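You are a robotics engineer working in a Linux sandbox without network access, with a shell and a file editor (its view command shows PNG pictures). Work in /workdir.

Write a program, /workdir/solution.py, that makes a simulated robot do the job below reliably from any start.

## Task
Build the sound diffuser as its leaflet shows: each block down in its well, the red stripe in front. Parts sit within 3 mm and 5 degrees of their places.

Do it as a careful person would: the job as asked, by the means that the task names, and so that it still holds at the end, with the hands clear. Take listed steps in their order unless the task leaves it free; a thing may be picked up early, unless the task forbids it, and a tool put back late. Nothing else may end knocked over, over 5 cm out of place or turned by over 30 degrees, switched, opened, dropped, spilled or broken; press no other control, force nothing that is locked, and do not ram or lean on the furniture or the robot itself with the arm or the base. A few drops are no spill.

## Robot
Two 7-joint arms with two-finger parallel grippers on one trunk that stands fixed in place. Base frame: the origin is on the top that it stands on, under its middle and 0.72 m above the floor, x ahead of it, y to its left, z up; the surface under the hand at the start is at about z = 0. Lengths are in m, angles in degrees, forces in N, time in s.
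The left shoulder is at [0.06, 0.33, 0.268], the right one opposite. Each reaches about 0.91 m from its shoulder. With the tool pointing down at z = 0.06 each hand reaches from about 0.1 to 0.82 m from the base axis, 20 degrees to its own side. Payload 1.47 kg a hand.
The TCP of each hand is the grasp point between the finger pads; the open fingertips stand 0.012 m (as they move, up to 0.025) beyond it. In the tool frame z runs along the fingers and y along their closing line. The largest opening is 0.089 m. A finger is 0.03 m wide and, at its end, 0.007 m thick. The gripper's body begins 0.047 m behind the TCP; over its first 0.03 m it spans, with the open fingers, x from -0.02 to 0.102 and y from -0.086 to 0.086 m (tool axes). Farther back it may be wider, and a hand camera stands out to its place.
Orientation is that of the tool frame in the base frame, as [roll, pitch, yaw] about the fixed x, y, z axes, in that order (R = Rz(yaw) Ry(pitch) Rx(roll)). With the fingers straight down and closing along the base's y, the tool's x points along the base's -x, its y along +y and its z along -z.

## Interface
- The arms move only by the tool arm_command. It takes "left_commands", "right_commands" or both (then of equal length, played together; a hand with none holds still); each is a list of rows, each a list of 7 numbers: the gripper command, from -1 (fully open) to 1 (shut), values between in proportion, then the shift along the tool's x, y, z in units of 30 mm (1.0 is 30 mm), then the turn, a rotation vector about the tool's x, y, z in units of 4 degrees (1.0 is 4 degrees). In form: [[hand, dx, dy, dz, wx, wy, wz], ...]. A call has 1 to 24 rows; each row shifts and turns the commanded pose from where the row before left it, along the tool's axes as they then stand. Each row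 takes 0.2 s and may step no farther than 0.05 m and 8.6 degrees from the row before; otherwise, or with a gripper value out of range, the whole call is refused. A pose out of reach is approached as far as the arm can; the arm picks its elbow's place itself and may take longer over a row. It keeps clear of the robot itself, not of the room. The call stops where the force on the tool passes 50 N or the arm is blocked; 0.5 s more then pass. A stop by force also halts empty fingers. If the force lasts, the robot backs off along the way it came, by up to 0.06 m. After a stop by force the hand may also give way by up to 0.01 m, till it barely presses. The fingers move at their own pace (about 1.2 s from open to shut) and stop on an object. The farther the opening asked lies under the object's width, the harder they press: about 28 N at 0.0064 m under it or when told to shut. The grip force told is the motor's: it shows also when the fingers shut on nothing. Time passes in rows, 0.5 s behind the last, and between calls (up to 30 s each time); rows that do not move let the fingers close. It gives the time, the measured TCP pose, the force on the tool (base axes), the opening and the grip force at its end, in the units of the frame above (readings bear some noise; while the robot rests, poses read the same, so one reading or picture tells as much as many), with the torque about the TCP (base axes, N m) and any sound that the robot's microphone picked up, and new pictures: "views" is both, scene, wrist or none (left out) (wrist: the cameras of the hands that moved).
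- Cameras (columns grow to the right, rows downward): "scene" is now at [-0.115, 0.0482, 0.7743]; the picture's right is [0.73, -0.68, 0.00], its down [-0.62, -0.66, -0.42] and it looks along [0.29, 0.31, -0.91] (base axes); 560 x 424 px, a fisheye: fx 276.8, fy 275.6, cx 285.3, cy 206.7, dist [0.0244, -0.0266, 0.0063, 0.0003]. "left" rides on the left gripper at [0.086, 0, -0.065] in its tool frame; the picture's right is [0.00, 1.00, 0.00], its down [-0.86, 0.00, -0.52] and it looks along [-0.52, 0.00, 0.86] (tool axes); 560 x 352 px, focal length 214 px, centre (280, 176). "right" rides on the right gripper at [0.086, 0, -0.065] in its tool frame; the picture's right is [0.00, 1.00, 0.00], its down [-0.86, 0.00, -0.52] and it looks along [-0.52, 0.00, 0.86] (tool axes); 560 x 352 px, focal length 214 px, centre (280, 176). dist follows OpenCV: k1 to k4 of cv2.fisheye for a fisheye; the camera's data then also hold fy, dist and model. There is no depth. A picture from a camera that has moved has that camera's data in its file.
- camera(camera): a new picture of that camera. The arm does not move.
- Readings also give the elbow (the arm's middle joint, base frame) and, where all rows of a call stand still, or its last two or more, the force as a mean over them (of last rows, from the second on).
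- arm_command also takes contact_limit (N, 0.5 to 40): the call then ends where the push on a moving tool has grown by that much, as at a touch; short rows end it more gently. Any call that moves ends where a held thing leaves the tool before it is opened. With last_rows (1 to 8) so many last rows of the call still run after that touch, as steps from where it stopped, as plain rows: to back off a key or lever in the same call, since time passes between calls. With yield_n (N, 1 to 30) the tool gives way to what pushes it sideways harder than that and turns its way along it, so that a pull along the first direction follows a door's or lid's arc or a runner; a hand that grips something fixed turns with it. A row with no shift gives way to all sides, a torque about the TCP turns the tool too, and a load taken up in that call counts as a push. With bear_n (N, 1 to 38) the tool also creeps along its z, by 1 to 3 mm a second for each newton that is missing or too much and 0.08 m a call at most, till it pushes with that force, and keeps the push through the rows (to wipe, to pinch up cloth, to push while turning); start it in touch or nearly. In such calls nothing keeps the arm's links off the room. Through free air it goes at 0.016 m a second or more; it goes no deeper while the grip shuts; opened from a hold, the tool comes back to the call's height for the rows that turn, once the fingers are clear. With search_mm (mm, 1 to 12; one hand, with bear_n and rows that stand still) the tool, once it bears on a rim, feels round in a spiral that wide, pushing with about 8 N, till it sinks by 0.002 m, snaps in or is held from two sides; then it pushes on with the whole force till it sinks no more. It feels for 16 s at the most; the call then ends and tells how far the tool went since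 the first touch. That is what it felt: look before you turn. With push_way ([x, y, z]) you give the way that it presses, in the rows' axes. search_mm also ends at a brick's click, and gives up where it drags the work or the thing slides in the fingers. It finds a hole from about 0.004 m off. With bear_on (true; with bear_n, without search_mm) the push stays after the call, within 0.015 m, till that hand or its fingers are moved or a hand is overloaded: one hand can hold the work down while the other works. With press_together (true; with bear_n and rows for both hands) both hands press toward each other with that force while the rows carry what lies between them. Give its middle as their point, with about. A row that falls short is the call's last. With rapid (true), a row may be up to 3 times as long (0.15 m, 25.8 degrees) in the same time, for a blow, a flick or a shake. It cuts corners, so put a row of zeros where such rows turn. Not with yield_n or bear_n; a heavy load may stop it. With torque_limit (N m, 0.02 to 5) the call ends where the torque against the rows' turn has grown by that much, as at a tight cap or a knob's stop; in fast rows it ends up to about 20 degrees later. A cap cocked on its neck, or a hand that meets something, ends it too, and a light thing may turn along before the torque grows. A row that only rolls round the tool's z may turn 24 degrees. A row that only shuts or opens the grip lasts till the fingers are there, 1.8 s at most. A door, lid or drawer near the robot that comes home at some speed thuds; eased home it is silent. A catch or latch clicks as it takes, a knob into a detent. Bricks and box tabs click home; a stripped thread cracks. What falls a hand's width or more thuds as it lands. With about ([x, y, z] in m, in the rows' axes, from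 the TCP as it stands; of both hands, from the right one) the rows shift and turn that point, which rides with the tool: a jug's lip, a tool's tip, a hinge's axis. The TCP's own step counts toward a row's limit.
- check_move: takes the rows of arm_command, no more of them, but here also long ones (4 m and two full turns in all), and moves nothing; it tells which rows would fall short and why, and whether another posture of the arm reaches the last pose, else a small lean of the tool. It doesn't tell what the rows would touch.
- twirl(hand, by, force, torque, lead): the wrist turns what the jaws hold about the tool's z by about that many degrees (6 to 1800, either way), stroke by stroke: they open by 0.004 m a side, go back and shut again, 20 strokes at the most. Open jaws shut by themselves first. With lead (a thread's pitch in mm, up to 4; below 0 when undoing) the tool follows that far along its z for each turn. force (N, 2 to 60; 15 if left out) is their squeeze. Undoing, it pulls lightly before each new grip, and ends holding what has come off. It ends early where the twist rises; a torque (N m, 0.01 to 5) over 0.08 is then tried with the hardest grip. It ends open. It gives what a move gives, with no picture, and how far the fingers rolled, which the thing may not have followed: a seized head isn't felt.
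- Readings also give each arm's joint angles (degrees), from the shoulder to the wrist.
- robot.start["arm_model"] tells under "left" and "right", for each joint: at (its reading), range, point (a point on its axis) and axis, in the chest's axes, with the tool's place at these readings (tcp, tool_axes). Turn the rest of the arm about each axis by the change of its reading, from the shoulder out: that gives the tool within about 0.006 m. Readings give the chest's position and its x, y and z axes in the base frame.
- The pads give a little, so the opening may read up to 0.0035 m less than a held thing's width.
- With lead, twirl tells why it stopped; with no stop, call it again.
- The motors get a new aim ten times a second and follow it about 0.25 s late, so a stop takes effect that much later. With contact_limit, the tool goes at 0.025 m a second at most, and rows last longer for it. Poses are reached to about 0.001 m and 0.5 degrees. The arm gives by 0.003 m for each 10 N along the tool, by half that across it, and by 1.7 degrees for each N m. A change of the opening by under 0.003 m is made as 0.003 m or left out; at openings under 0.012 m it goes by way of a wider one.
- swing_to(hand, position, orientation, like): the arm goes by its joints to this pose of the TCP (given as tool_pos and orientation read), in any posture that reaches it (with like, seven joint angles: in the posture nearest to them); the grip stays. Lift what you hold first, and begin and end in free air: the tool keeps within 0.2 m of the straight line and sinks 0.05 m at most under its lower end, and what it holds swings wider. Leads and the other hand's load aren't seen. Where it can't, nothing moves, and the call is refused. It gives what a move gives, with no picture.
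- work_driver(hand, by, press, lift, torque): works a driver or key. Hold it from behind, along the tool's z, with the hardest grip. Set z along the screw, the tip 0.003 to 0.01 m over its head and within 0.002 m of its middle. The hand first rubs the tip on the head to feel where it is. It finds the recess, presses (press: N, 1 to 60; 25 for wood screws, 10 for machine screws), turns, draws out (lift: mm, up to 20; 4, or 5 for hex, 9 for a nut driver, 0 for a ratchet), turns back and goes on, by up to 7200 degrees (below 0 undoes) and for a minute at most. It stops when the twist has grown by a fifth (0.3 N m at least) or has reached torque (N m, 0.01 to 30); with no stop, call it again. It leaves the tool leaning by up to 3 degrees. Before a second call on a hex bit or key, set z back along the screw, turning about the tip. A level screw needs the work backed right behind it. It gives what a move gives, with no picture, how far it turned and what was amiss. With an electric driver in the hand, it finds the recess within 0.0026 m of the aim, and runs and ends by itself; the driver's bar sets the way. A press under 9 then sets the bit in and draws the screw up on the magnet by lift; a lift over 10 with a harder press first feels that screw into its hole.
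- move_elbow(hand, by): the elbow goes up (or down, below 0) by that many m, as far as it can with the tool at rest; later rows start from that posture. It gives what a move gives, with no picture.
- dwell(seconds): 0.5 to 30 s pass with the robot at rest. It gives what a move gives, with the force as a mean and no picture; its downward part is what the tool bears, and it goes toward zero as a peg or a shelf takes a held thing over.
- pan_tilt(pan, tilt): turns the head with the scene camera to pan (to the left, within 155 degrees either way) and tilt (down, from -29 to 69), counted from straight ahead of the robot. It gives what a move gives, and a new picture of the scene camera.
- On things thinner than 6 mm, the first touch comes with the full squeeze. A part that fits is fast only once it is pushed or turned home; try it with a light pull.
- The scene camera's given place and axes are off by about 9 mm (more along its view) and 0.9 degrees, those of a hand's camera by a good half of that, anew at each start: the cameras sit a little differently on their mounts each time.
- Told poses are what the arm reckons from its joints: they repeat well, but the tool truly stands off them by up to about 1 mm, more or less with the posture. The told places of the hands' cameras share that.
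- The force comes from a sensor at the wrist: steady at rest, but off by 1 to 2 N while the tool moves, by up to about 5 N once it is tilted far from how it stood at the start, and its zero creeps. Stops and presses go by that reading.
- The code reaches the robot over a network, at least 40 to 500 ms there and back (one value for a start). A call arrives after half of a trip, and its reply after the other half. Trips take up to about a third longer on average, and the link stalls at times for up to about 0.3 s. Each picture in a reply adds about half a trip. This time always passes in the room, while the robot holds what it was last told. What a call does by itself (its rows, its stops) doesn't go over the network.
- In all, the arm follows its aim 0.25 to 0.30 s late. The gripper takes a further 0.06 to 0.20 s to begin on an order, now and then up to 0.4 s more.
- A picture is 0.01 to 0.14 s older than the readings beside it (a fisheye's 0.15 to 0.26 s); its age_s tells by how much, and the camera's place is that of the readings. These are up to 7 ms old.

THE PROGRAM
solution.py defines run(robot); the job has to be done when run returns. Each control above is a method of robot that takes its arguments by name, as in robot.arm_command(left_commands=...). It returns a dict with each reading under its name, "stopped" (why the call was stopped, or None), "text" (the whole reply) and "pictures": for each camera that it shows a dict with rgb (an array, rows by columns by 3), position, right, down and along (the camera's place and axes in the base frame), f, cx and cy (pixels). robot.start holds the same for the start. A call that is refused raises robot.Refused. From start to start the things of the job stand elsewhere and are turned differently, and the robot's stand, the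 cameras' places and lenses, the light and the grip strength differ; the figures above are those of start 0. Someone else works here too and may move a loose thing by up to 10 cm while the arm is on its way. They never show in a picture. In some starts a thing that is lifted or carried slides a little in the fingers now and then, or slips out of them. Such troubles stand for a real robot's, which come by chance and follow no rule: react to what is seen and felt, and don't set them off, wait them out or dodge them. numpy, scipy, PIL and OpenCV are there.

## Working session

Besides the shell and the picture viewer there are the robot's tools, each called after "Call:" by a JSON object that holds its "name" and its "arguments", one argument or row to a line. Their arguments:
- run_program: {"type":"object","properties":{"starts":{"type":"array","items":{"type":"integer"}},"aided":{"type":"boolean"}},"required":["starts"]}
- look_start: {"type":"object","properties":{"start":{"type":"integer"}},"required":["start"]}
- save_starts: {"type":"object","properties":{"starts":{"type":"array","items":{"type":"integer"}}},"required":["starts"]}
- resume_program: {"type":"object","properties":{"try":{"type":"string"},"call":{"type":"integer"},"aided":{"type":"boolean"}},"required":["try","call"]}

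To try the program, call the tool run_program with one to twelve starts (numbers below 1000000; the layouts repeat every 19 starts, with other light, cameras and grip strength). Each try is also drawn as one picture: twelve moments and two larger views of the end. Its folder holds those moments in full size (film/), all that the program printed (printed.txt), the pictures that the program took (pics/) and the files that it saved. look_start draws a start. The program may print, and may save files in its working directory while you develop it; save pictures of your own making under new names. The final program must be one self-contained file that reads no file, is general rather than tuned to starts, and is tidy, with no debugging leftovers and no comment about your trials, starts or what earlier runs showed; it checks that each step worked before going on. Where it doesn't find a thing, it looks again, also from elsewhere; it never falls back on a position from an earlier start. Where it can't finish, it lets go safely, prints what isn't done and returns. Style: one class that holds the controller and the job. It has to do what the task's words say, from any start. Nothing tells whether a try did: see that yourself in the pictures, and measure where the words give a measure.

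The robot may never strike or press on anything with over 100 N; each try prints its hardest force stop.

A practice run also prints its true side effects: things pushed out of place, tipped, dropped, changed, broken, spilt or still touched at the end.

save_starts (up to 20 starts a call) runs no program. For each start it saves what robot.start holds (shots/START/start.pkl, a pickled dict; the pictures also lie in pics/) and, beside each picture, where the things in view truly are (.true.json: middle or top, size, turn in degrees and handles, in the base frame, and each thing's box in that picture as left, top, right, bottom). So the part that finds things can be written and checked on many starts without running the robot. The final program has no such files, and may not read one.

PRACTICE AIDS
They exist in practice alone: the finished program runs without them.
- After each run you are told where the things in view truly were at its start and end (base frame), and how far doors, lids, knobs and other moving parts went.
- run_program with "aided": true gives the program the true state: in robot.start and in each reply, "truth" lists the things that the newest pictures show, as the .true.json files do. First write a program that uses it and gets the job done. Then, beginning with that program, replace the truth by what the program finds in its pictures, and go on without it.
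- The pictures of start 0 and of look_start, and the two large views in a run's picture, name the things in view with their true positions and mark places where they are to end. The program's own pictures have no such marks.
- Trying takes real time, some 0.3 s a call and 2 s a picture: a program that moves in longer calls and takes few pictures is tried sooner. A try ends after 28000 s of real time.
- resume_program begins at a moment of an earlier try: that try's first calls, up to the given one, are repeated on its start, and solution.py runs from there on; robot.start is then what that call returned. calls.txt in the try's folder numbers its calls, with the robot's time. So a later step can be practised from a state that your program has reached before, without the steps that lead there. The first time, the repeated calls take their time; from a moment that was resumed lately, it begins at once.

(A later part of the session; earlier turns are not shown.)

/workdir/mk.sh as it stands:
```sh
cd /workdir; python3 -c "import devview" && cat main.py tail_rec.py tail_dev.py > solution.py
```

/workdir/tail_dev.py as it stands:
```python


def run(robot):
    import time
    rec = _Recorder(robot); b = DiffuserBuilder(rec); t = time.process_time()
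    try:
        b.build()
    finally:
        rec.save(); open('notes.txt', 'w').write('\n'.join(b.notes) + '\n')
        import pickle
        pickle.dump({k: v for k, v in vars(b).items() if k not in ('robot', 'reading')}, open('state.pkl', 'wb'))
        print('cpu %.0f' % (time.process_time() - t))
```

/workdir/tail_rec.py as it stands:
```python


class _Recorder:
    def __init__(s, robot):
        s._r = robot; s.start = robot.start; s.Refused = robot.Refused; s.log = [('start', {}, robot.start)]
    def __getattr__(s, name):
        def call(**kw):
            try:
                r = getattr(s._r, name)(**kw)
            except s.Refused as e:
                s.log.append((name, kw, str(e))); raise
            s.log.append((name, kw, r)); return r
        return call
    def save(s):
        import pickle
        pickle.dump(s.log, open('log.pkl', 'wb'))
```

View /workdir/tmp.png

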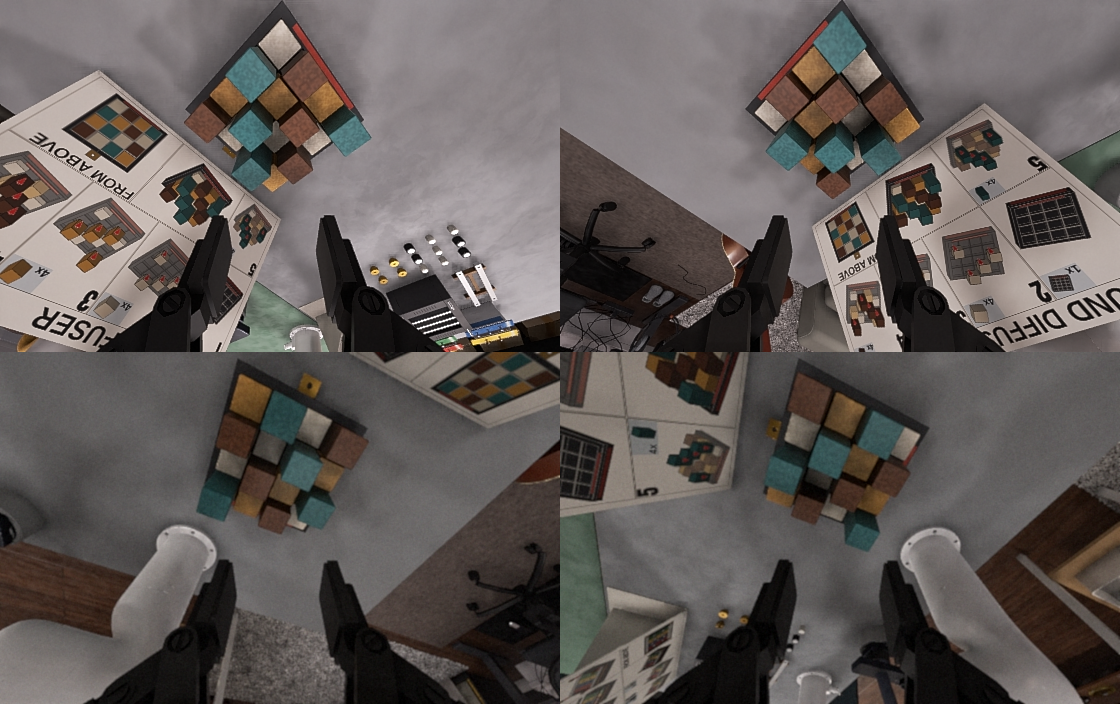

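```bash
cd /workdir; bash mk.sh; bash mkfinal.sh; wc -l final.py; cat mkfinal.sh; sed -n 1,330p final.py
```

```text
final.py:630: 121
final.py:663: 122
final.py:730: 121
final.py:874: 127
final.py:1053: 123
final.py:1085: 125
final.py:1266: 121
python3.13: No module named pyflakes
1578 final.py
cd /workdir; (cat src/p[1-7]*.py | grep -v '# DEV$'; printf '\n\ndef run(robot):\n    DiffuserBuilder(robot).build()\n') > final.py; python3 -m py_compile final.py; awk 'length>120{print FILENAME":"FNR": "length}' final.py; python3 -m pyflakes final.py 2>&1 | head
"""Build the sound diffuser: read the leaflet's plan, then seat the blocks, lowest colour first.

One arm does the job with its hand camera. Board, leaflet and blocks are kept as boxes that are
fitted to the edges in the pictures, and every move is checked against those boxes.
Poses are 4 x 4 matrices in the base frame; lengths are in m and angles in radians.
"""
import contextlib
import functools
import itertools
from types import SimpleNamespace as Record

import cv2
import numpy as np
from numpy.linalg import inv, norm
from scipy import ndimage
from scipy.spatial.transform import Rotation

# Pixel classes. The block colours stand in the order of the leaflet's steps.
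UNKNOWN, TABLE, DARK, RED, WHITE, YELLOW, BROWN, TEAL = range(8)
BOARD = "dark or red"
NAMES = {WHITE: "white", YELLOW: "yellow", BROWN: "brown", TEAL: "teal"}
HEIGHTS = {WHITE: 0.030, YELLOW: 0.052, BROWN: 0.074, TEAL: 0.096}
WIDTH = 0.040
BEVEL = 0.0005                  # how far a block's outline lies inside its sharp box

# The board's frame: origin on the table under its middle, x to the right, y away from the stripe.
BOARD_HALF, RIM, FLOOR = 0.1, 0.038, 0.026
PITCH, WELL_HALF, WALL_TOP = 0.044, 0.0205, 0.037
STRIPE_HALF, STRIPE_Y = 0.07, (-0.099, -0.091)
WELLS = list(itertools.product(range(4), repeat=2))         # (column, row), row 0 at the stripe

# The leaflet's frame: origin under the middle of its lower edge, x to the right, y to its back.
SHEET_WIDTH, SHEET_HEIGHT, SHEET_FOOT, SHEET_LEAN = 0.42, 0.297, 0.005, np.radians(30)
PLAN_MIDDLE, PLAN_HALF = np.array([0.1255, 0.057]), 0.046    # the view from above, on the sheet

HANDS = ("left", "right")
BOARD_SCORE = 0.28              # the least match that counts as a sighting of the board
FULL_OPENING = 0.089
SURVEY_HEIGHT = 0.31            # the fingertips pass over the leaflets at this height
MAX_STRETCH = 0.638             # from the shoulder to the wrist
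MAX_ROLL = np.radians(160)      # beyond this the arm swings its elbow out to spare the last joint
MAX_TWIST, TIGHT_TWIST = np.radians([20, 7])        # of the upper arm: anywhere, and near the leaflet
LEG = 6                         # poses of a journey between two checks of that twist
SLIM_GAP, LEAST_GAP, AMPLE_GAP, TIGHT_GAP = 0.0005, 0.0028, 0.012, 0.03
WIDE, NARROW = 0.024, 0.010     # how much wider than a block the fingers are opened
GRIP_DEPTHS = {WHITE: (0.0145, 0.011), YELLOW: (0.028, 0.018, 0.014), BROWN: (0.028, 0.018, 0.014),
               TEAL: (0.028, 0.018, 0.014)}
SIDE_DEPTHS, LEAST_DEPTH = (0.018, 0.011), 0.008
TILTS = np.radians([0] + [side * tilt for tilt in (7, 14, 22, 30, 40, 50, 60, 75, 90) for side in (-1, 1)])
MAX_LEAN, INSERTION_LEAN = np.radians([62, 20])
RIGHTING_TILT = np.radians(-50)  # a hold by which any lying block can be stood up
TOUCH, PUSH = 5.0, 7.0          # N: what counts as a touch, and the push that seats a block
DRAG_LENGTHS = (0.025, 0.05, 0.08, 0.12, 0.16)
SEATED_WITHIN = 0.0025
MAX_SLIDE = 0.027               # how far a block can slide in the fingers and still be held
OVERRUN = 0.075                 # how far the hand goes on beyond a block that has slipped out
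MAX_STEPS, MAX_TROUBLES = 160, 12
LEVEL = 0.012                   # the layers of the grid in which blocks are sought
POINTS_PER_EDGE = 8             # points on one edge err together
SQUARE = np.array([[-1, -1], [1, -1], [1, 1], [-1, 1]])
UP = np.array([0.0, 0.0, 1.0])
DOWNWARD = np.diag([1.0, -1.0, -1.0, 1.0])
CUBE_TURNS = [np.block([[turn.round(), np.zeros((3, 1))], [0, 0, 0, 1]])
              for turn in Rotation.create_group("O").as_matrix()]
SPREAD_TURNS = Rotation.random(24, 1).as_rotvec()
TABLE_TOP = Record(pose=np.column_stack([np.eye(4, 3), [0, 0, -1, 1]]), half=np.array([2.0, 2.0, 1.0]))

# How far a fit may shift and turn a thing, along and about x, y and z.
ON_TABLE = np.array([0.02, 0.02, 1e-6, 1e-6, 1e-6, 0.5])
UP_AND_DOWN = np.array([0.0003, 0.0003, 0.01, 0.003, 0.003, 0.003])
ANY_WAY = np.array([0.02, 0.02, 0.02, 0.5, 0.5, 0.5])
SEEN_BEFORE = np.array([0.002, 0.002, 0.001, 0.03, 0.03, 0.03])
IN_HAND = np.array([0.001, 0.001, 0.003, 0.005, 0.02, 0.005])
ON_MOUNT = np.array([0.005, 0.005, 0.008, 0.012, 0.012, 0.012])


class Trouble(Exception):
    """A step did not work out; the scene has to be looked at anew."""


def make_pose(position=(0, 0, 0), rotvec=(0, 0, 0)):
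    pose = np.eye(4)
    pose[:3, :3] = Rotation.from_rotvec(np.array(rotvec, float)).as_matrix()
    pose[:3, 3] = position
    return pose


def shifted(pose, shift):
    return make_pose(shift) @ pose


def apply(pose, points):
    return np.asarray(points) @ pose[:3, :3].T + pose[:3, 3]


def unit(vectors):
    return vectors / np.maximum(norm(vectors, axis=-1, keepdims=True), 1e-12)


def wrap(angle):
    return (angle + np.pi) % (2 * np.pi) - np.pi


def yaw_of(pose):
    return np.arctan2(pose[1, 0], pose[0, 0])


def lean_of(tool):
    """The angle between the fingers and straight down."""
    return np.arccos(np.clip(-tool[2, 2], -1, 1))


def rotvec_of(pose):
    return Rotation.from_matrix(pose[:3, :3]).as_rotvec()


def difference(first, second):
    """Distance and angle between two poses."""
    step = inv(first) @ second
    return norm(step[:3, 3]), norm(rotvec_of(step))


def make_box(pose, half):
    return Record(pose=pose, half=np.array(half, float))


def make_block(colour, pose, top=0):
    """A block with its well, if it is seated, and counts of its hitches in the hand, set-downs and drags.

    top is 1 if its z axis points to the end that stood uppermost, -1 if to the other one, else 0.
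    """
    half = np.array([WIDTH, WIDTH, HEIGHTS[colour]]) / 2
    return Record(pose=pose, half=half, colour=colour, top=top, well=None, hitches=0, moves=0, drags=0)


def height_span(box):
    reach = np.abs(box.pose[2, :3]) @ box.half
    return box.pose[2, 3] - reach, box.pose[2, 3] + reach


def is_on_table(block):
    """Whether the block rests on the table with one of its faces."""
    return abs(height_span(block)[0]) < 0.001 and np.abs(block.pose[2, :3]).max() > 0.9999


def is_standing(block):
    return is_on_table(block) and abs(block.pose[2, 2]) > 0.9


def stack(boxes):
    return np.array([box.pose for box in boxes]), np.array([box.half for box in boxes])


def box_gaps(poses, halves, boxes):
    """Gap from each given box to each of boxes along the best separating axis; below 0 they overlap."""
    others, other_halves = stack(boxes)
    turn = np.einsum("nji,mjk->nmik", poses[:, :3, :3], others[:, :3, :3])
    offset = np.einsum("nji,nmj->nmi", poses[:, :3, :3], others[None, :, :3, 3] - poses[:, None, :3, 3])
    own, theirs = np.broadcast_to(np.eye(3), turn.shape), turn.swapaxes(2, 3)
    crossed = np.cross(own[:, :, :, None], theirs[:, :, None]).reshape(*turn.shape[:2], 9, 3)
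    axes = unit(np.concatenate([own, theirs, crossed + 1e-9 * UP], axis=2))
    gaps = (np.abs(axes @ offset[..., None]) - np.abs(axes) @ halves[:, None, :, None]
            - np.abs(axes @ turn) @ other_halves[None, :, :, None])
    return gaps[..., 0].max(axis=2)


def point_gaps(points, boxes):
    """Distance from each point to each box."""
    poses, halves = stack(boxes)
    local = np.einsum("mji,nmj->nmi", poses[:, :3, :3], points[:, None] - poses[None, :, :3, 3])
    return norm(np.maximum(np.abs(local) - halves, 0), axis=2)


def first_hit(origin, rays, boxes, grow=0.0):
    """Where each ray first enters one of the boxes, in units of its own length; inf if nowhere."""
    if not boxes:
        return np.full(len(rays), np.inf)
    poses, halves = stack(boxes)
    start = np.einsum("mji,mj->mi", poses[:, :3, :3], origin - poses[:, :3, 3])[:, None]
    slope = 1 / (rays @ poses[:, :3, :3] + 1e-12)
    middle, spread = -start * slope, (halves[:, None] + grow) * np.abs(slope)
    enter, leave = (middle - spread).max(axis=2), (middle + spread).min(axis=2)
    return np.where((enter < leave) & (enter > 0), enter, np.inf).min(axis=0)


def fingertip_reach(opening):
    """How far the fingertips stand beyond the TCP: the fingers swing on 55 mm links."""
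    return np.sqrt(0.055 ** 2 - (opening / 2 - 0.009) ** 2) - 0.030


def hold_pose(block, turn, depth, tilt, aside=0.0):
    """The tool's pose in a block's frame when the fingertips reach that deep over one of its faces.

    The turn's z axis points to that face and its y axis along the closing line. The tool is tilted about
    that line, and it is shifted toward one edge of the face by aside, from -1 to 1.
    """
    half = block.half @ np.abs(turn[:3, :3])
    return (turn @ make_pose([aside * (half[0] - 0.012), 0, half[2] - depth], [0, tilt, 0]) @ DOWNWARD
            @ make_pose([0, 0, -fingertip_reach(2 * half[1])]))


def upright_turns(block):
    """The turns that leave a block upright, on its own foot if it is known which end that is."""
    return [turn for turn in CUBE_TURNS if turn[2, 2] and turn[2, 2] * block.top >= 0]


def opening_for(held, play=0.0):
    """The opening of the fingers, with this play, for a block whose pose is in the tool frame."""
    return min(2 * held.half[np.argmax(np.abs(held.pose[1, :3]))] + play, FULL_OPENING - 0.001)


def grip_for(opening):
    return 1 - 2 * opening / FULL_OPENING


@functools.cache
def hand_shape(opening):
    """The gripper as boxes in the tool frame: fingers, knuckles, body, wrist and, last, the camera."""
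    tip, pad = fingertip_reach(opening), opening / 2
    spans = []
    for side in (-1, 1):
        for thickness, front, back in ((0.010, 0.0, 0.012), (0.017, 0.012, 0.034), (0.036, 0.034, 0.07)):
            spans.append([(-0.016, 0.016), sorted((side * pad, side * (pad + thickness))), (tip - back, tip - front)])
    knuckles = max(pad + 0.04, 0.055)
    spans += [[(-0.02, 0.02), (-knuckles, knuckles), (-0.08, -0.045)],
              [(-0.04, 0.04), (-0.06, 0.06), (-0.15, -0.075)],
              [(-0.05, 0.05), (-0.05, 0.05), (-0.3, -0.15)],
              [(0.03, 0.105), (-0.028, 0.028), (-0.15, -0.046)]]
    return [make_box(make_pose(span.mean(axis=1)), np.ptp(span, axis=1) / 2) for span in np.array(spans)]


def on_sheet(points):
    """Points on the leaflet's sheet (right, up) in the leaflet's frame."""
    right, up = np.moveaxis(np.asarray(points, float), -1, 0)
    return np.stack([right, up * np.sin(SHEET_LEAN), SHEET_FOOT + up * np.cos(SHEET_LEAN)], axis=-1)


def well_middle(well):
    return (np.array(well) - 1.5) * PITCH


def edge_samples(start, end, inward, count):
    """Rows of (point, direction, way to the inner side) along an edge, leaving out its ends."""
    start, end = np.array(start, float), np.array(end, float)
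    points = start + np.linspace(0.12, 0.88, count)[:, None] * (end - start)
    return np.hstack([points, np.tile([*unit(end - start), *inward], (count, 1))])


def block_outline(half, eye, count=8, inner=False):
    """The outline of a block as seen from eye, in the block's frame; with inner, all edges in sight."""
    edges = []
    for along, first, second in ((0, 1, 2), (1, 0, 2), (2, 0, 1)):
        for signs in SQUARE:
            if np.sum(signs * eye[[first, second]] > half[[first, second]]) in (1, 1 + inner):
                middle, reach = np.zeros(3), np.eye(3)[along] * half
                middle[[first, second]] = signs * (half[[first, second]] - BEVEL)
                edges.append(edge_samples(middle - reach, middle + reach, unit(-middle), count))
    return np.vstack(edges) if edges else np.zeros((0, 9))


def board_outline(eye):
    """The board's outer edge and the edges of its shaded well walls as seen from eye, dark side in."""
    outer, walls = [], [np.zeros((0, 9))]
    for first, second in zip(SQUARE, np.roll(SQUARE, -1, axis=0)):
        outward = np.append((first + second) / 2, 0)
        facing = eye @ outward - BOARD_HALF
        if not -0.005 < facing < 0.02:
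            outer.append(edge_samples([*first * BOARD_HALF, RIM], [*second * BOARD_HALF, RIM],
                                      -UP if facing > 0 else -outward, 24))
        for well in WELLS:
            middle = well_middle(well)
            slant = (WELL_HALF + (middle - eye[:2]) @ outward[:2]) / (eye[2] - RIM)
            if slant > 0.2:
                ends = middle + first * WELL_HALF, middle + second * WELL_HALF
                walls.append(edge_samples([*ends[0], WALL_TOP], [*ends[1], WALL_TOP], -UP, 4))
                foot = edge_samples([*ends[0], FLOOR], [*ends[1], FLOOR], UP, 4)
                at_rim = foot[:, :2] + (eye[:2] - foot[:, :2]) * (RIM - FLOOR) / (eye[2] - FLOOR)
                walls.append(foot[np.abs(at_rim - middle).max(axis=1) < WELL_HALF - 0.001])
    return np.vstack(outer), np.vstack(walls)


def polygon_outline(corners, count):
    """The edges of a flat polygon, inner side in."""
    middle = np.mean(corners, axis=0)
    return np.vstack([edge_samples(start, end, unit(middle - (start + end) / 2), count)
                      for start, end in zip(corners, np.roll(corners, -1, axis=0))])


def sample(image, pixels, interpolation=cv2.INTER_LINEAR):
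    """The image's values at a two-dimensional array of (column, row) positions; 0 outside."""
    return cv2.remap(image, pixels.astype(np.float32), None, interpolation)


def chroma(rgb):
    """Logarithmic red-to-green ratio, green-to-blue ratio and brightness."""
    red, green, blue = np.moveaxis(np.log(rgb + 4), -1, 0)
    return np.stack([red - green, green - blue, green], axis=-1)


def colour_classes(tint):
    """Classes of chroma values that are given relative to the table."""
    warm, sunny, light = np.moveaxis(tint, -1, 0)
    return np.select(
        [warm < -0.15,
         (sunny > 0.25) & (sunny > 1.2 * warm),
         (warm > 0.4) & (sunny < 0.35 * warm),
         (warm > 0.17) & (light < 0.15) & (sunny > 0.25 * warm),
         (light > 0.42) | ((warm + sunny + 0.18 * np.maximum(light, 0) > 0.09) & (light > -1.0)),
         light < -0.45],
        [TEAL, YELLOW, RED, BROWN, WHITE, DARK], TABLE).astype(np.uint8)


def robust_step(rows, errors, scale, offset, freedom):
    """One Gauss-Newton step for pixel errors, with outliers damped and the total offset held near 0."""
    step = np.zeros(len(freedom))
    for _ in range(3):
        weights = 1 / (1 + ((errors - rows @ step) / scale) ** 2) / scale ** 2 / POINTS_PER_EDGE
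        step = np.linalg.solve((rows.T * weights) @ rows + np.diag(freedom ** -2.0),
                               (rows.T * weights) @ errors - offset / freedom ** 2)
    return step


def nudged(pose, step):
    """The pose shifted by step[:3] and turned about its own origin by step[3:], in base axes."""
    moved = make_pose(pose[:3, 3] + step[:3], step[3:])
    moved[:3, :3] = moved[:3, :3] @ pose[:3, :3]
    return moved
```

```bash
cd /workdir; sed -n 330,760p final.py
```

```text
class DiffuserBuilder:
    """The controller and the job."""

    def __init__(self, robot):
        self.robot = robot
        self.reading = robot.start
        self.arms = robot.start["arm_model"]
        self.chest = np.array(robot.start["chest position"])
        self.hand = None
        self.grip = -1.0
        self.mount = np.eye(4)          # the hand camera's true pose in its told one
        self.board = None
        self.leaflet = None
        self.plan = None                # well -> colour
        self.blocks = []                # all known blocks but the one in the hand
        self.held = None                # the block in the hand; its pose is in the tool frame
        self.set_out = None             # the tool's pose when the last rows began
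        self.feet = {}                  # colour -> where the foot of the last lost block was
        self.spots = None               # places on the table where a block may be set down
        self.surveyed = False           # whether nothing has cast doubt on the last survey
        self.stations = 0               # how many further places have been looked from
        self.keep_away = []             # points that the held block is to be set down away from
        self.misses = []                # tool poses at which a grasp failed
        self.jams = []                  # wells that a block did not go into
        self.dead_ends = []             # a colour for each time that no block of it could be taken
        self.troubles = 0               # since the last block was seated

    # ------------------------------------------------------------------ pictures

    def tool_pose(self, hand=None):
        hand = hand or self.hand
        turn = Rotation.from_euler("xyz", self.reading[hand + "_orientation"], degrees=True)
        return make_pose(self.reading[hand + "_tool_pos"], turn.as_rotvec())

    def new_view(self, hand=None):
        """The hand camera's picture in the last reading, with its pixels classed."""
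        hand = hand or self.hand
        picture = self.reading["pictures"][hand]
        axes = Rotation.from_matrix(np.column_stack([picture["right"], picture["down"], picture["along"]]))
        rgb = np.asarray(picture["rgb"], np.float32)
        view = Record(told=make_pose(picture["position"], axes.as_rotvec()), f=picture["f"],
                      centre=np.array([picture["cx"], picture["cy"]]) - 0.5, tool=self.tool_pose(hand),
                      opening=self.reading[hand + "_opening"], rgb=rgb)
        self.class_pixels(view)
        return view

    def camera(self, view):
        return view.told @ self.mount

    def project(self, view, points):
        local = apply(inv(self.camera(view)), points)
        return view.centre + view.f * local[..., :2] / np.maximum(local[..., 2:], 1e-3)

    def rays(self, view, pixels):
        flat = (pixels - view.centre) / view.f
        return np.concatenate([flat, np.ones_like(flat[..., :1])], axis=-1) @ self.camera(view)[:3, :3].T

    def covered(self, view, boxes, grow):
        """The mask of the pixels in which these boxes appear."""
        height, width = view.rgb.shape[:2]
        pixels = np.moveaxis(np.mgrid[1.5:height:4, 1.5:width:4][::-1], 0, -1)
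        hits = first_hit(self.camera(view)[:3, 3], self.rays(view, pixels).reshape(-1, 3), boxes, grow)
        mask = np.isfinite(hits).reshape(pixels.shape[:2]).astype(np.uint8)
        return cv2.resize(mask, (width, height), interpolation=cv2.INTER_NEAREST) > 0

    def class_pixels(self, view):
        """Class the pixels by their colour against the grey table; hand and leaflet are left unknown."""
        own = [make_box(view.tool @ part.pose, part.half) for part in hand_shape(view.opening)[:-1]]
        carried = [] if self.held is None else [make_box(view.tool @ self.held.pose, self.held.half)]
        hand = self.covered(view, own + carried, 0.006)
        leaflet = self.covered(view, self.leaflet_boxes(), 0.006)
        tint = chroma(cv2.GaussianBlur(view.rgb, (0, 0), 0.8))
        ground = ~hand & ~leaflet & (tint[..., 2] > np.log(45))
        if self.board is not None:
            around = make_box(self.board, [0.4, 0.3, 0.001])
            ground &= self.covered(view, [around], 0.0) & ~self.covered(view, [self.board_box()], 0.005)
        values = tint[ground][::5] if ground.sum() > 2000 else tint[~hand][::5]
        grey = np.zeros(2)
        for radius in (0.2, 0.12, 0.08, 0.05, 0.04, 0.04):
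            distance = norm(values[:, :2] - grey, axis=1)
            near = values[distance <= max(radius, np.percentile(distance, 5))]
            grey = np.median(near[:, :2], axis=0)
        tint -= np.append(grey, np.percentile(near[:, 2], 60)).astype(np.float32)
        view.all_classes = colour_classes(tint)
        black = cv2.dilate((view.all_classes == DARK).astype(np.uint8), np.ones((9, 9))) > 0
        hand &= black | self.covered(view, own[-3:] + carried, 0.006)
        view.classes = np.where(hand | leaflet, UNKNOWN, view.all_classes).astype(np.uint8)
        view.clear = (~hand).astype(np.uint8)
        coloured = cv2.morphologyEx((view.all_classes >= WHITE).astype(np.uint8), cv2.MORPH_OPEN, np.ones((4, 4)))
        view.bare = view.clear & (1 - cv2.dilate(coloured, np.ones((5, 5))))
        sharp = cv2.GaussianBlur(view.rgb, (0, 0), 0.5)
        view.maps = {DARK: -np.sqrt(sharp.mean(axis=2) / 64), RED: (sharp[..., 0] - sharp[..., 1]) / 128}
        view.maps.update({colour: (view.all_classes == colour).astype(np.float32) for colour in NAMES})
        view.maps[BOARD] = np.isin(view.all_classes, (DARK, RED)).astype(np.float32)
        view.contrast = np.dstack([view.maps[DARK], (sharp[..., :2] - sharp[..., 1:]) / 64])
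        view.light = (sharp / 128) ** 1.6           # on this scale blur leaves an edge where it is

    def board_box(self):
        return make_box(shifted(self.board, UP * RIM / 2), [BOARD_HALF, BOARD_HALF, RIM / 2])

    def leaflet_boxes(self, grow=0.0):
        """The leaflet's sheet, with some thickness behind it, once it has been found."""
        if self.leaflet is None:
            return []
        sheet = make_pose(on_sheet([0, SHEET_HEIGHT / 2]), [-SHEET_LEAN, 0, 0]) @ make_pose([0, 0.003, 0])
        return [make_box(self.leaflet @ sheet, np.array([SHEET_WIDTH / 2, 0.003, SHEET_HEIGHT / 2]) + grow)]

    def in_sight(self, view, points, boxes, grow=0.0015):
        """Which points lie in the picture with none of these boxes before them."""
        eye = self.camera(view)[:3, 3]
        pixels = self.project(view, points)
        inside = np.all((pixels > 4) & (pixels < np.array(view.rgb.shape[1::-1]) - 5), axis=1)
        return inside & (first_hit(eye, points - eye, boxes, grow) > 1)

    # ------------------------------------------------------------------ fitting shapes to edges

    def find_edges(self, view, pose, edges, kind, reach, hiders, usable):
        """Look across a thing's expected edges for the step into the class kind.

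        Returns, for the edge points in sight: their place, the pixels gained per metre of their
        shift, the pixel error, and whether a step was found there.
        """
        points = apply(pose, edges[:, :3])
        pixels = self.project(view, points)
        keep = self.in_sight(view, points, hiders)
        if keep.any():
            keep &= sample(usable, pixels[None], cv2.INTER_NEAREST)[0] > 0
        if not keep.any():
            return Record(points=np.zeros((0, 3)), gain=np.zeros((0, 3)), error=np.zeros(0), found=np.zeros(0, bool))
        points, pixels, edges = points[keep], pixels[keep], edges[keep]
        slopes = np.stack([self.project(view, points + 1e-4 * axis) - pixels for axis in np.eye(3)], axis=2) / 1e-4
        along = np.einsum("nij,nj->ni", slopes, edges[:, 3:6] @ pose[:3, :3].T)
        inward = np.einsum("nij,nj->ni", slopes, edges[:, 6:] @ pose[:3, :3].T)
        across = unit(along[:, ::-1] * [1, -1])
        across *= np.where(np.sum(across * inward, axis=1) < 0, -1, 1)[:, None]
        offsets = np.arange(-reach - 3, reach + 3.1, 0.5)
        lines = pixels[:, None] + offsets[None, :, None] * across[:, None]

        def profile(image):
            return sum(sample(image, lines + side * unit(along)[:, None]) for side in (-1, 0, 1)) / 3

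        def slope(image):
            return ndimage.gaussian_filter1d(profile(image), 1.2, axis=1, order=1, mode="nearest")

        def peaks(score):
            return np.clip(np.argmax(score, axis=1), 1, len(offsets) - 2)

        if kind in (DARK, RED):
            score = slope(view.maps[kind])
            good = score > (0.03 if kind == RED else 0.008)
        elif kind is None:
            score = norm(slope(view.contrast), axis=2)
            good = (score > 0.012) & (score == ndimage.maximum_filter1d(score, 5, axis=1))
        else:
            step = ndimage.correlate1d(profile(view.maps[kind]), np.sign(np.arange(-6, 7)) / 6, axis=1, mode="nearest")
            step = ndimage.maximum_filter1d(step, 5, axis=1)
            score = np.clip(step, 0, 0.6) * (norm(slope(view.contrast), axis=2) + 0.003)
            good = step > 0.45
        index = np.arange(len(points))
        best = peaks(score * np.exp(-0.5 * (offsets / reach) ** 2) * (np.abs(offsets) <= reach))
        found = ndimage.maximum_filter1d(good, 3, axis=1)[index, best]
        if kind not in (DARK, RED):
            score = norm(slope(view.light), axis=2)
            best = peaks(score * (np.abs(offsets - offsets[best, None]) <= 1.5))
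        before, peak, after = (score[index, best + side] for side in (-1, 0, 1))
        fraction = np.clip((after - before) / np.maximum(2 * (2 * peak - before - after), 1e-9), -1, 1)
        return Record(points=points, gain=np.einsum("ni,nij->nj", across, slopes),
                      error=offsets[best] + 0.5 * fraction, found=found)

    @staticmethod
    def agreement(matches, tolerance=1.3):
        """The share of the edge points that lie on an edge of the picture, and their number."""
        hits = np.concatenate([match.found & (np.abs(match.error) < tolerance) for match in matches])
        return hits.sum() / max(len(hits), 1), len(hits)

    @staticmethod
    def pose_rows(match, origin):
        """How the found edge points' pixels follow a shift and a turn about origin."""
        return np.hstack([match.gain, np.cross(match.points - origin, match.gain)])[match.found]

    def fit(self, pose, measure, freedom, reaches, axes=np.eye(3)):
        """Move a pose until the edges that measure(pose, reach) expects lie on those in the pictures."""
        basis, offset = np.kron(np.eye(2), axes), np.zeros(6)
        for reach in reaches:
            matches = measure(pose, reach)
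            rows = np.vstack([self.pose_rows(match, pose[:3, 3]) for match in matches]) @ basis
            errors = np.concatenate([match.error[match.found] for match in matches])
            step = robust_step(rows, errors, max(0.6, reach / 4), offset, freedom)
            pose, offset = nudged(pose, basis @ step), offset + step
        return pose

    def hiders(self, view, but=None):
        """The known things that may hide others in a view."""
        boxes = [block for block in self.blocks if block is not but] + self.leaflet_boxes()
        if self.held is not None and self.held is not but:
            boxes.append(make_box(view.tool @ self.held.pose, self.held.half + 0.004))
        return boxes

    def board_edges(self, view, pose, reach):
        """Matches for the board's stripe, outer edge and well walls; in a wide search, stripe and silhouette."""
        eye = apply(inv(pose), self.camera(view)[:3, 3])
        corners = np.column_stack([SQUARE[:, 0] * STRIPE_HALF, np.repeat(STRIPE_Y, 2), np.full(4, RIM)])
        stripe = polygon_outline(corners, 12)
        parts = [(stripe[np.abs(stripe[:, 3]) > 0.5], RED)]
        if reach > 5:
            middle, half = UP * 0.023, np.array([BOARD_HALF, BOARD_HALF, RIM - 0.023])
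            parts.append((block_outline(half, eye - middle, 24) + np.pad(middle, (0, 6)), BOARD))
        else:
            parts += [(edges, DARK) for edges in board_outline(eye)]
        return [self.find_edges(view, pose, edges, kind, reach, self.hiders(view), view.bare) for edges, kind in parts]

    def block_edges(self, view, block, pose, reach):
        """Matches for a block's outline; of the held one, whose faces may gleam, for all edges in any colour."""
        held = block is self.held
        edges = block_outline(block.half, apply(inv(pose), self.camera(view)[:3, 3]), inner=held)
        board = make_box(shifted(self.board_box().pose, -0.002 * UP), self.board_box().half)
        kind, usable = (None, view.all_classes) if held else (block.colour, view.classes)
        return self.find_edges(view, pose, edges, kind, reach, self.hiders(view, block) + [board], usable)

    def fit_block(self, block, pose, views, freedom, reaches, axes=np.eye(3)):
        """The block's fitted pose, the share of its outline that agrees, and the points in sight."""
        def measure(pose, reach):
            return [self.block_edges(view, block, pose, reach) for view in views]

        pose = self.fit(pose, measure, freedom, reaches, axes)
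        return (pose, *self.agreement(measure(pose, 3)))

    def seated_edges(self, view, reach):
        return [self.block_edges(view, block, block.pose, reach) for block in self.blocks if block.well is not None]

    def move_board(self, pose):
        self.board = pose
        for block in self.blocks:
            if block.well is not None:
                block.pose = self.seat(block.well)

    def fit_board(self, guess, views, reaches):
        """Move the board, with the blocks in it, from this guess to where the views show it."""
        def measure(pose, reach):
            self.move_board(pose)
            return [match for view in views
                    for match in self.board_edges(view, pose, reach) + self.seated_edges(view, reach)]

        self.move_board(self.fit(guess, measure, ON_TABLE, reaches))

    def calibrate(self, views):
        """Fit the camera's place on its mount together with the board's pose."""
        offset, freedom = np.zeros(12), np.concatenate([ON_TABLE, ON_MOUNT])
        for reach in (16, 12, 8, 6, 5, 4, 3, 3, 2, 2):
            rows, errors = [], []
            for view in views:
                camera = self.camera(view)
                for match in self.board_edges(view, self.board, reach):
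                    of_camera = -self.pose_rows(match, camera[:3, 3]) @ np.kron(np.eye(2), camera[:3, :3])
                    rows.append(np.hstack([self.pose_rows(match, self.board[:3, 3]), of_camera]))
                    errors.append(match.error[match.found])
            offset[6:] = [*self.mount[:3, 3], *rotvec_of(self.mount)]
            step = robust_step(np.vstack(rows), np.concatenate(errors), max(0.6, reach / 4), offset, freedom)
            self.board = nudged(self.board, step[:6])
            self.mount = self.mount @ make_pose(step[6:9], step[9:])


    # ------------------------------------------------------------------ finding the things

    def spot_board(self, views):
        """The best match for the board's dark square and red stripe in these views: its score and pose."""
        cell = 0.005
        grid = np.moveaxis(np.mgrid[0.0:0.95:cell, -0.9:0.9:cell, RIM:RIM + cell / 2:cell][..., 0], 0, -1)
        classes = np.array([sample(view.classes, self.project(view, grid), cv2.INTER_NEAREST) for view in views])
        seen = np.maximum(np.sum(classes != UNKNOWN, axis=0), 1).astype(np.float32)
        dark = (np.sum(classes == DARK, axis=0) - np.sum(classes == TABLE, axis=0)) / seen
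        red = np.sum(classes == RED, axis=0) / seen
        offsets, guesses = np.moveaxis(np.mgrid[-34:35, -34:35, 0:1][..., 0], 0, -1) * cell, []
        for yaw in np.radians(np.arange(0, 360, 6)):
            x, y, _ = np.moveaxis(apply(make_pose(rotvec=-yaw * UP), offsets), -1, 0)
            edge = np.maximum(np.abs(x), np.abs(y)) - BOARD_HALF
            stripe = (np.abs(x) < STRIPE_HALF) & (np.abs(y - np.mean(STRIPE_Y)) < 0.005)
            rim, surround = (edge > -0.015) & (edge < 0) & ~stripe, (edge > 0.005) & (edge < 0.02)
            frame = cv2.filter2D(dark, -1, rim / rim.sum() - surround / surround.sum())
            score = np.maximum(frame, 0) * np.sqrt(np.abs(cv2.filter2D(red, -1, stripe / stripe.sum())))
            guesses.append((score.max(), make_pose(grid.reshape(-1, 3)[score.argmax()] - RIM * UP, yaw * UP)))
        return max(guesses, key=lambda guess: guess[0])

    def board_shows(self, views):
        """Whether the board's outline, its stripe and the blocks in it lie in these views where they should."""
        stripe, outer, walls = zip(*(self.board_edges(view, self.board, 4) for view in views))
        seated = [match for view in views for match in self.seated_edges(view, 4)]
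        outer_share, outer_count = self.agreement([*stripe, *outer, *seated], 1.5)
        wall_share, wall_count = self.agreement(walls, 1.5)
        return outer_share > 0.55 and outer_count > 15 and (wall_share > 0.7 or wall_count < outer_count / 2)

    def leaflet_guesses(self, view):
        """Leaflet poses that would put the plan's frame on a dark quadrilateral of this view."""
        light = cv2.GaussianBlur(view.rgb.max(axis=2), (0, 0), 0.7)
        share = light / (cv2.dilate(light, np.ones((15, 15))) + 1)
        eye, frame = self.camera(view)[:3, 3], on_sheet(PLAN_MIDDLE + PLAN_HALF * SQUARE)
        model = (frame - frame.mean(axis=0))[:, :2] @ [1, 1j]
        for limit in (0.5, 0.65):
            for contour in cv2.findContours((share < limit).astype(np.uint8), cv2.RETR_LIST, cv2.CHAIN_APPROX_SIMPLE)[0]:
                hull = cv2.convexHull(contour, clockwise=True)
                corners = cv2.approxPolyDP(hull, 0.04 * cv2.arcLength(hull, True), True)[:, 0]
                if len(corners) != 4 or cv2.contourArea(hull) < 400:
                    continue
                for first in range(4):
                    rays = self.rays(view, np.roll(corners, first, axis=0))
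                    points = eye + rays * ((frame[:, 2] - eye[2]) / np.minimum(rays[:, 2], -1e-3))[:, None]
                    seen = (points - points.mean(axis=0))[:, :2] @ [1, 1j]
                    yaw = np.angle(seen @ model.conj())
                    if np.abs(seen - model * np.exp(1j * yaw)).max() < 0.012:
                        yield make_pose(points.mean(axis=0), yaw * UP) @ make_pose(-frame.mean(axis=0))

    def plan_edges(self, view, leaflet, reach):
        outline = polygon_outline(on_sheet(PLAN_MIDDLE + PLAN_HALF * SQUARE), 12)
        return self.find_edges(view, leaflet, outline, DARK, reach, [], view.clear)

    def read_plan(self, view, leaflet):
        """The colour for each well as this view shows it on the leaflet; None if it is not plain."""
        def tints(patches):
            points = apply(leaflet, on_sheet(PLAN_MIDDLE + np.array(patches) * PLAN_HALF / BOARD_HALF))
            return chroma(sample(view.rgb, self.project(view, points)).mean(axis=1))

        share, count = self.agreement([self.plan_edges(view, leaflet, 3)])
        if share < 0.75 or count < 48:
            return None
        turns = [make_pose(rotvec=quarter * np.pi / 2 * UP)[:2, :2] for quarter in range(4)]
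        stripe = np.column_stack([np.linspace(-0.8, 0.8, 15) * STRIPE_HALF, np.full(15, np.mean(STRIPE_Y))])
        redness = tints([stripe @ turn.T for turn in turns]) @ [1, -0.5, 0]
        front = turns[np.argmax(redness)]
        warm, sunny, light = tints([(well_middle(well) + 0.007 * SQUARE) @ front.T for well in WELLS]).T
        plan, margins = {}, [np.diff(np.sort(redness))[-1]]
        for colour, measure in ((TEAL, -warm), (BROWN, -light), (YELLOW, sunny)):
            ranked = sorted((index for index in range(16) if WELLS[index] not in plan), key=lambda index: -measure[index])
            plan.update({WELLS[index]: colour for index in ranked[:4]})
            margins.append(measure[ranked[3]] - measure[ranked[4]])
        return {well: plan.get(well, WHITE) for well in WELLS} if min(margins) > 0.1 else None

    def spot_leaflet(self, views):
        """Find the leaflet by its plan and read that, or note that it has moved; returns whether it was found."""
        for view in views:
            for guess in self.leaflet_guesses(view):
                pose = self.fit(guess, lambda pose, reach: [self.plan_edges(view, pose, reach)], ON_TABLE, (5, 4, 3, 2))
                plan = self.read_plan(view, pose)
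                if plan:
                    if self.leaflet is None or difference(self.leaflet, pose)[0] > 0.008:
                        self.leaflet, self.plan = pose, self.plan or plan
                    return True
        return False

    def block_guesses(self, grid, classes, colour):
        """Poses, best first, at which a standing or lying block would fill what the views show in its colour."""
        votes = np.sum(classes == colour, axis=0)
        against = np.sum((classes != UNKNOWN) & (classes < WHITE), axis=0)
        filled = (np.maximum(votes - against, 0) / np.maximum(votes + against, 2.5)).astype(np.float32)
        cell = grid[0, 1, 0, 0] - grid[0, 0, 0, 0]
        offsets = np.moveaxis(np.mgrid[-15:16, -15:16, 0:1][..., 0], 0, -1) * cell
        on_board = point_gaps(grid[3].reshape(-1, 3), [self.board_box()]).reshape(grid.shape[1:3]) < 0.02
        guesses = []
        for tip, yaws in ((0, range(0, 90, 30)), (np.pi / 2, range(0, 180, 20))):
            for yaw in np.radians(yaws):
                block = make_block(colour, make_pose(rotvec=yaw * UP) @ make_pose(rotvec=[0, tip, 0]))
                gaps = point_gaps(offsets.reshape(-1, 3), [block]).reshape(offsets.shape[:2])
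                inside, ring = gaps < 1e-6, (gaps > 0.006) & (gaps < 0.016)
                height = 2 * height_span(block)[1]
                levels = int(height / LEVEL + 0.3)
                for base in range(len(grid) - levels - 1):
                    column = filled[base:base + levels].mean(axis=0) - 0.5 * filled[base + levels + 1]
                    score = cv2.filter2D(column, -1, inside / inside.sum() - ring / ring.sum())
                    score = score * on_board - 0.15 if base else score
                    for peak in zip(*np.nonzero((score > 0.2) & (score == cv2.dilate(score, np.ones((5, 5)))))):
                        middle = [*grid[0][peak][:2], base * LEVEL + height / 2]
                        guesses.append((score[peak], shifted(block.pose, middle)))
        return [pose for _, pose in sorted(guesses, key=lambda guess: -guess[0])]

    def best_block(self, colour, guesses, views):
        """The block, fitted from these guesses, whose outline agrees best; flat on the table is preferred."""
        standing = [guess for guess in guesses if guess[2, 2] > 0.9][:3]
        lying = [guess for guess in guesses if guess[2, 2] < 0.9][:4]
        flat = [guess for guess in standing + lying if is_on_table(make_block(colour, guess))]
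        leaning = [make_pose(guesses[0][:3, 3] + 0.006 * UP, turn) for turn in SPREAD_TURNS]
        best, most = None, 0.0
        for index, guess in enumerate(flat + standing[:2] + lying[:3] + leaning):
            free = index >= len(flat)
            if (best and best.share > 0.82) or (index > len(flat) + 5 and most < 0.4):
                break
            block = make_block(colour, guess)
            block.pose, share, count = self.fit_block(block, guess, views, ANY_WAY if free else ON_TABLE,
                                                      (12, 9) * free + (7, 5, 4, 3, 2))
            gap = box_gaps(*stack([block]), [TABLE_TOP] + self.blocks).min()
            block.share, most = share - (0.17 if free else 0.05 * (guess[2, 2] < 0.9)), max(most, share)
            if gap > -0.006 and count > 30 and block.share > (best.share if best else 0.45):
                best = block
        return best

    def spot_blocks(self, views):
        """Add the blocks that these views show to those that are known, up to four of a colour."""
        across = np.arange(-0.5, 0.5, 0.005)
        levels, x, y = np.meshgrid(np.arange(LEVEL / 2, 0.19, LEVEL), across, across, indexing="ij")
        grid = np.stack([x, y, levels], axis=-1) + self.board[:3, 3]
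        classes = np.array([sample(view.classes, self.project(view, grid.reshape(-1, len(across), 3)), cv2.INTER_NEAREST)
                            for view in views]).reshape(len(views), *x.shape)
        found = []
        for colour in reversed(NAMES):
            guesses = self.block_guesses(grid, classes, colour) if self.count(colour) < 4 else []
            for _ in range(10):
                if self.blocks:
                    guesses = [guess for guess in guesses if point_gaps(guess[None, :3, 3], self.blocks).min() > 0.008]
                if not guesses or self.count(colour) == 4:
                    break
                near = [norm(guess[:2, 3] - guesses[0][:2, 3]) < 0.025 for guess in guesses]
                group = list(itertools.compress(guesses, near))
                guesses = list(itertools.compress(guesses, np.logical_not(near)))
                block = self.best_block(colour, group, views)
                if block:
                    self.blocks.append(block)
                    found.append((block, group))
        for block, group in found:          # once more, now that it is known what hides what
            self.forget(block)
            again = self.best_block(block.colour, [block.pose] + group, views)
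            if again and again.share > 0.55:
                again.top = self.top_of(again)
                self.blocks.append(again)

    def top_of(self, block):
        """Which end of a block stood uppermost. The ends look alike, but a block topples away from its foot."""
        axis = block.pose[:3, 2]
        if abs(axis[2]) > 0.7:
            return np.sign(axis[2])
        return np.sign(axis[:2] @ (block.pose[:2, 3] - self.feet.get(block.colour, block.pose[:2, 3])))
```

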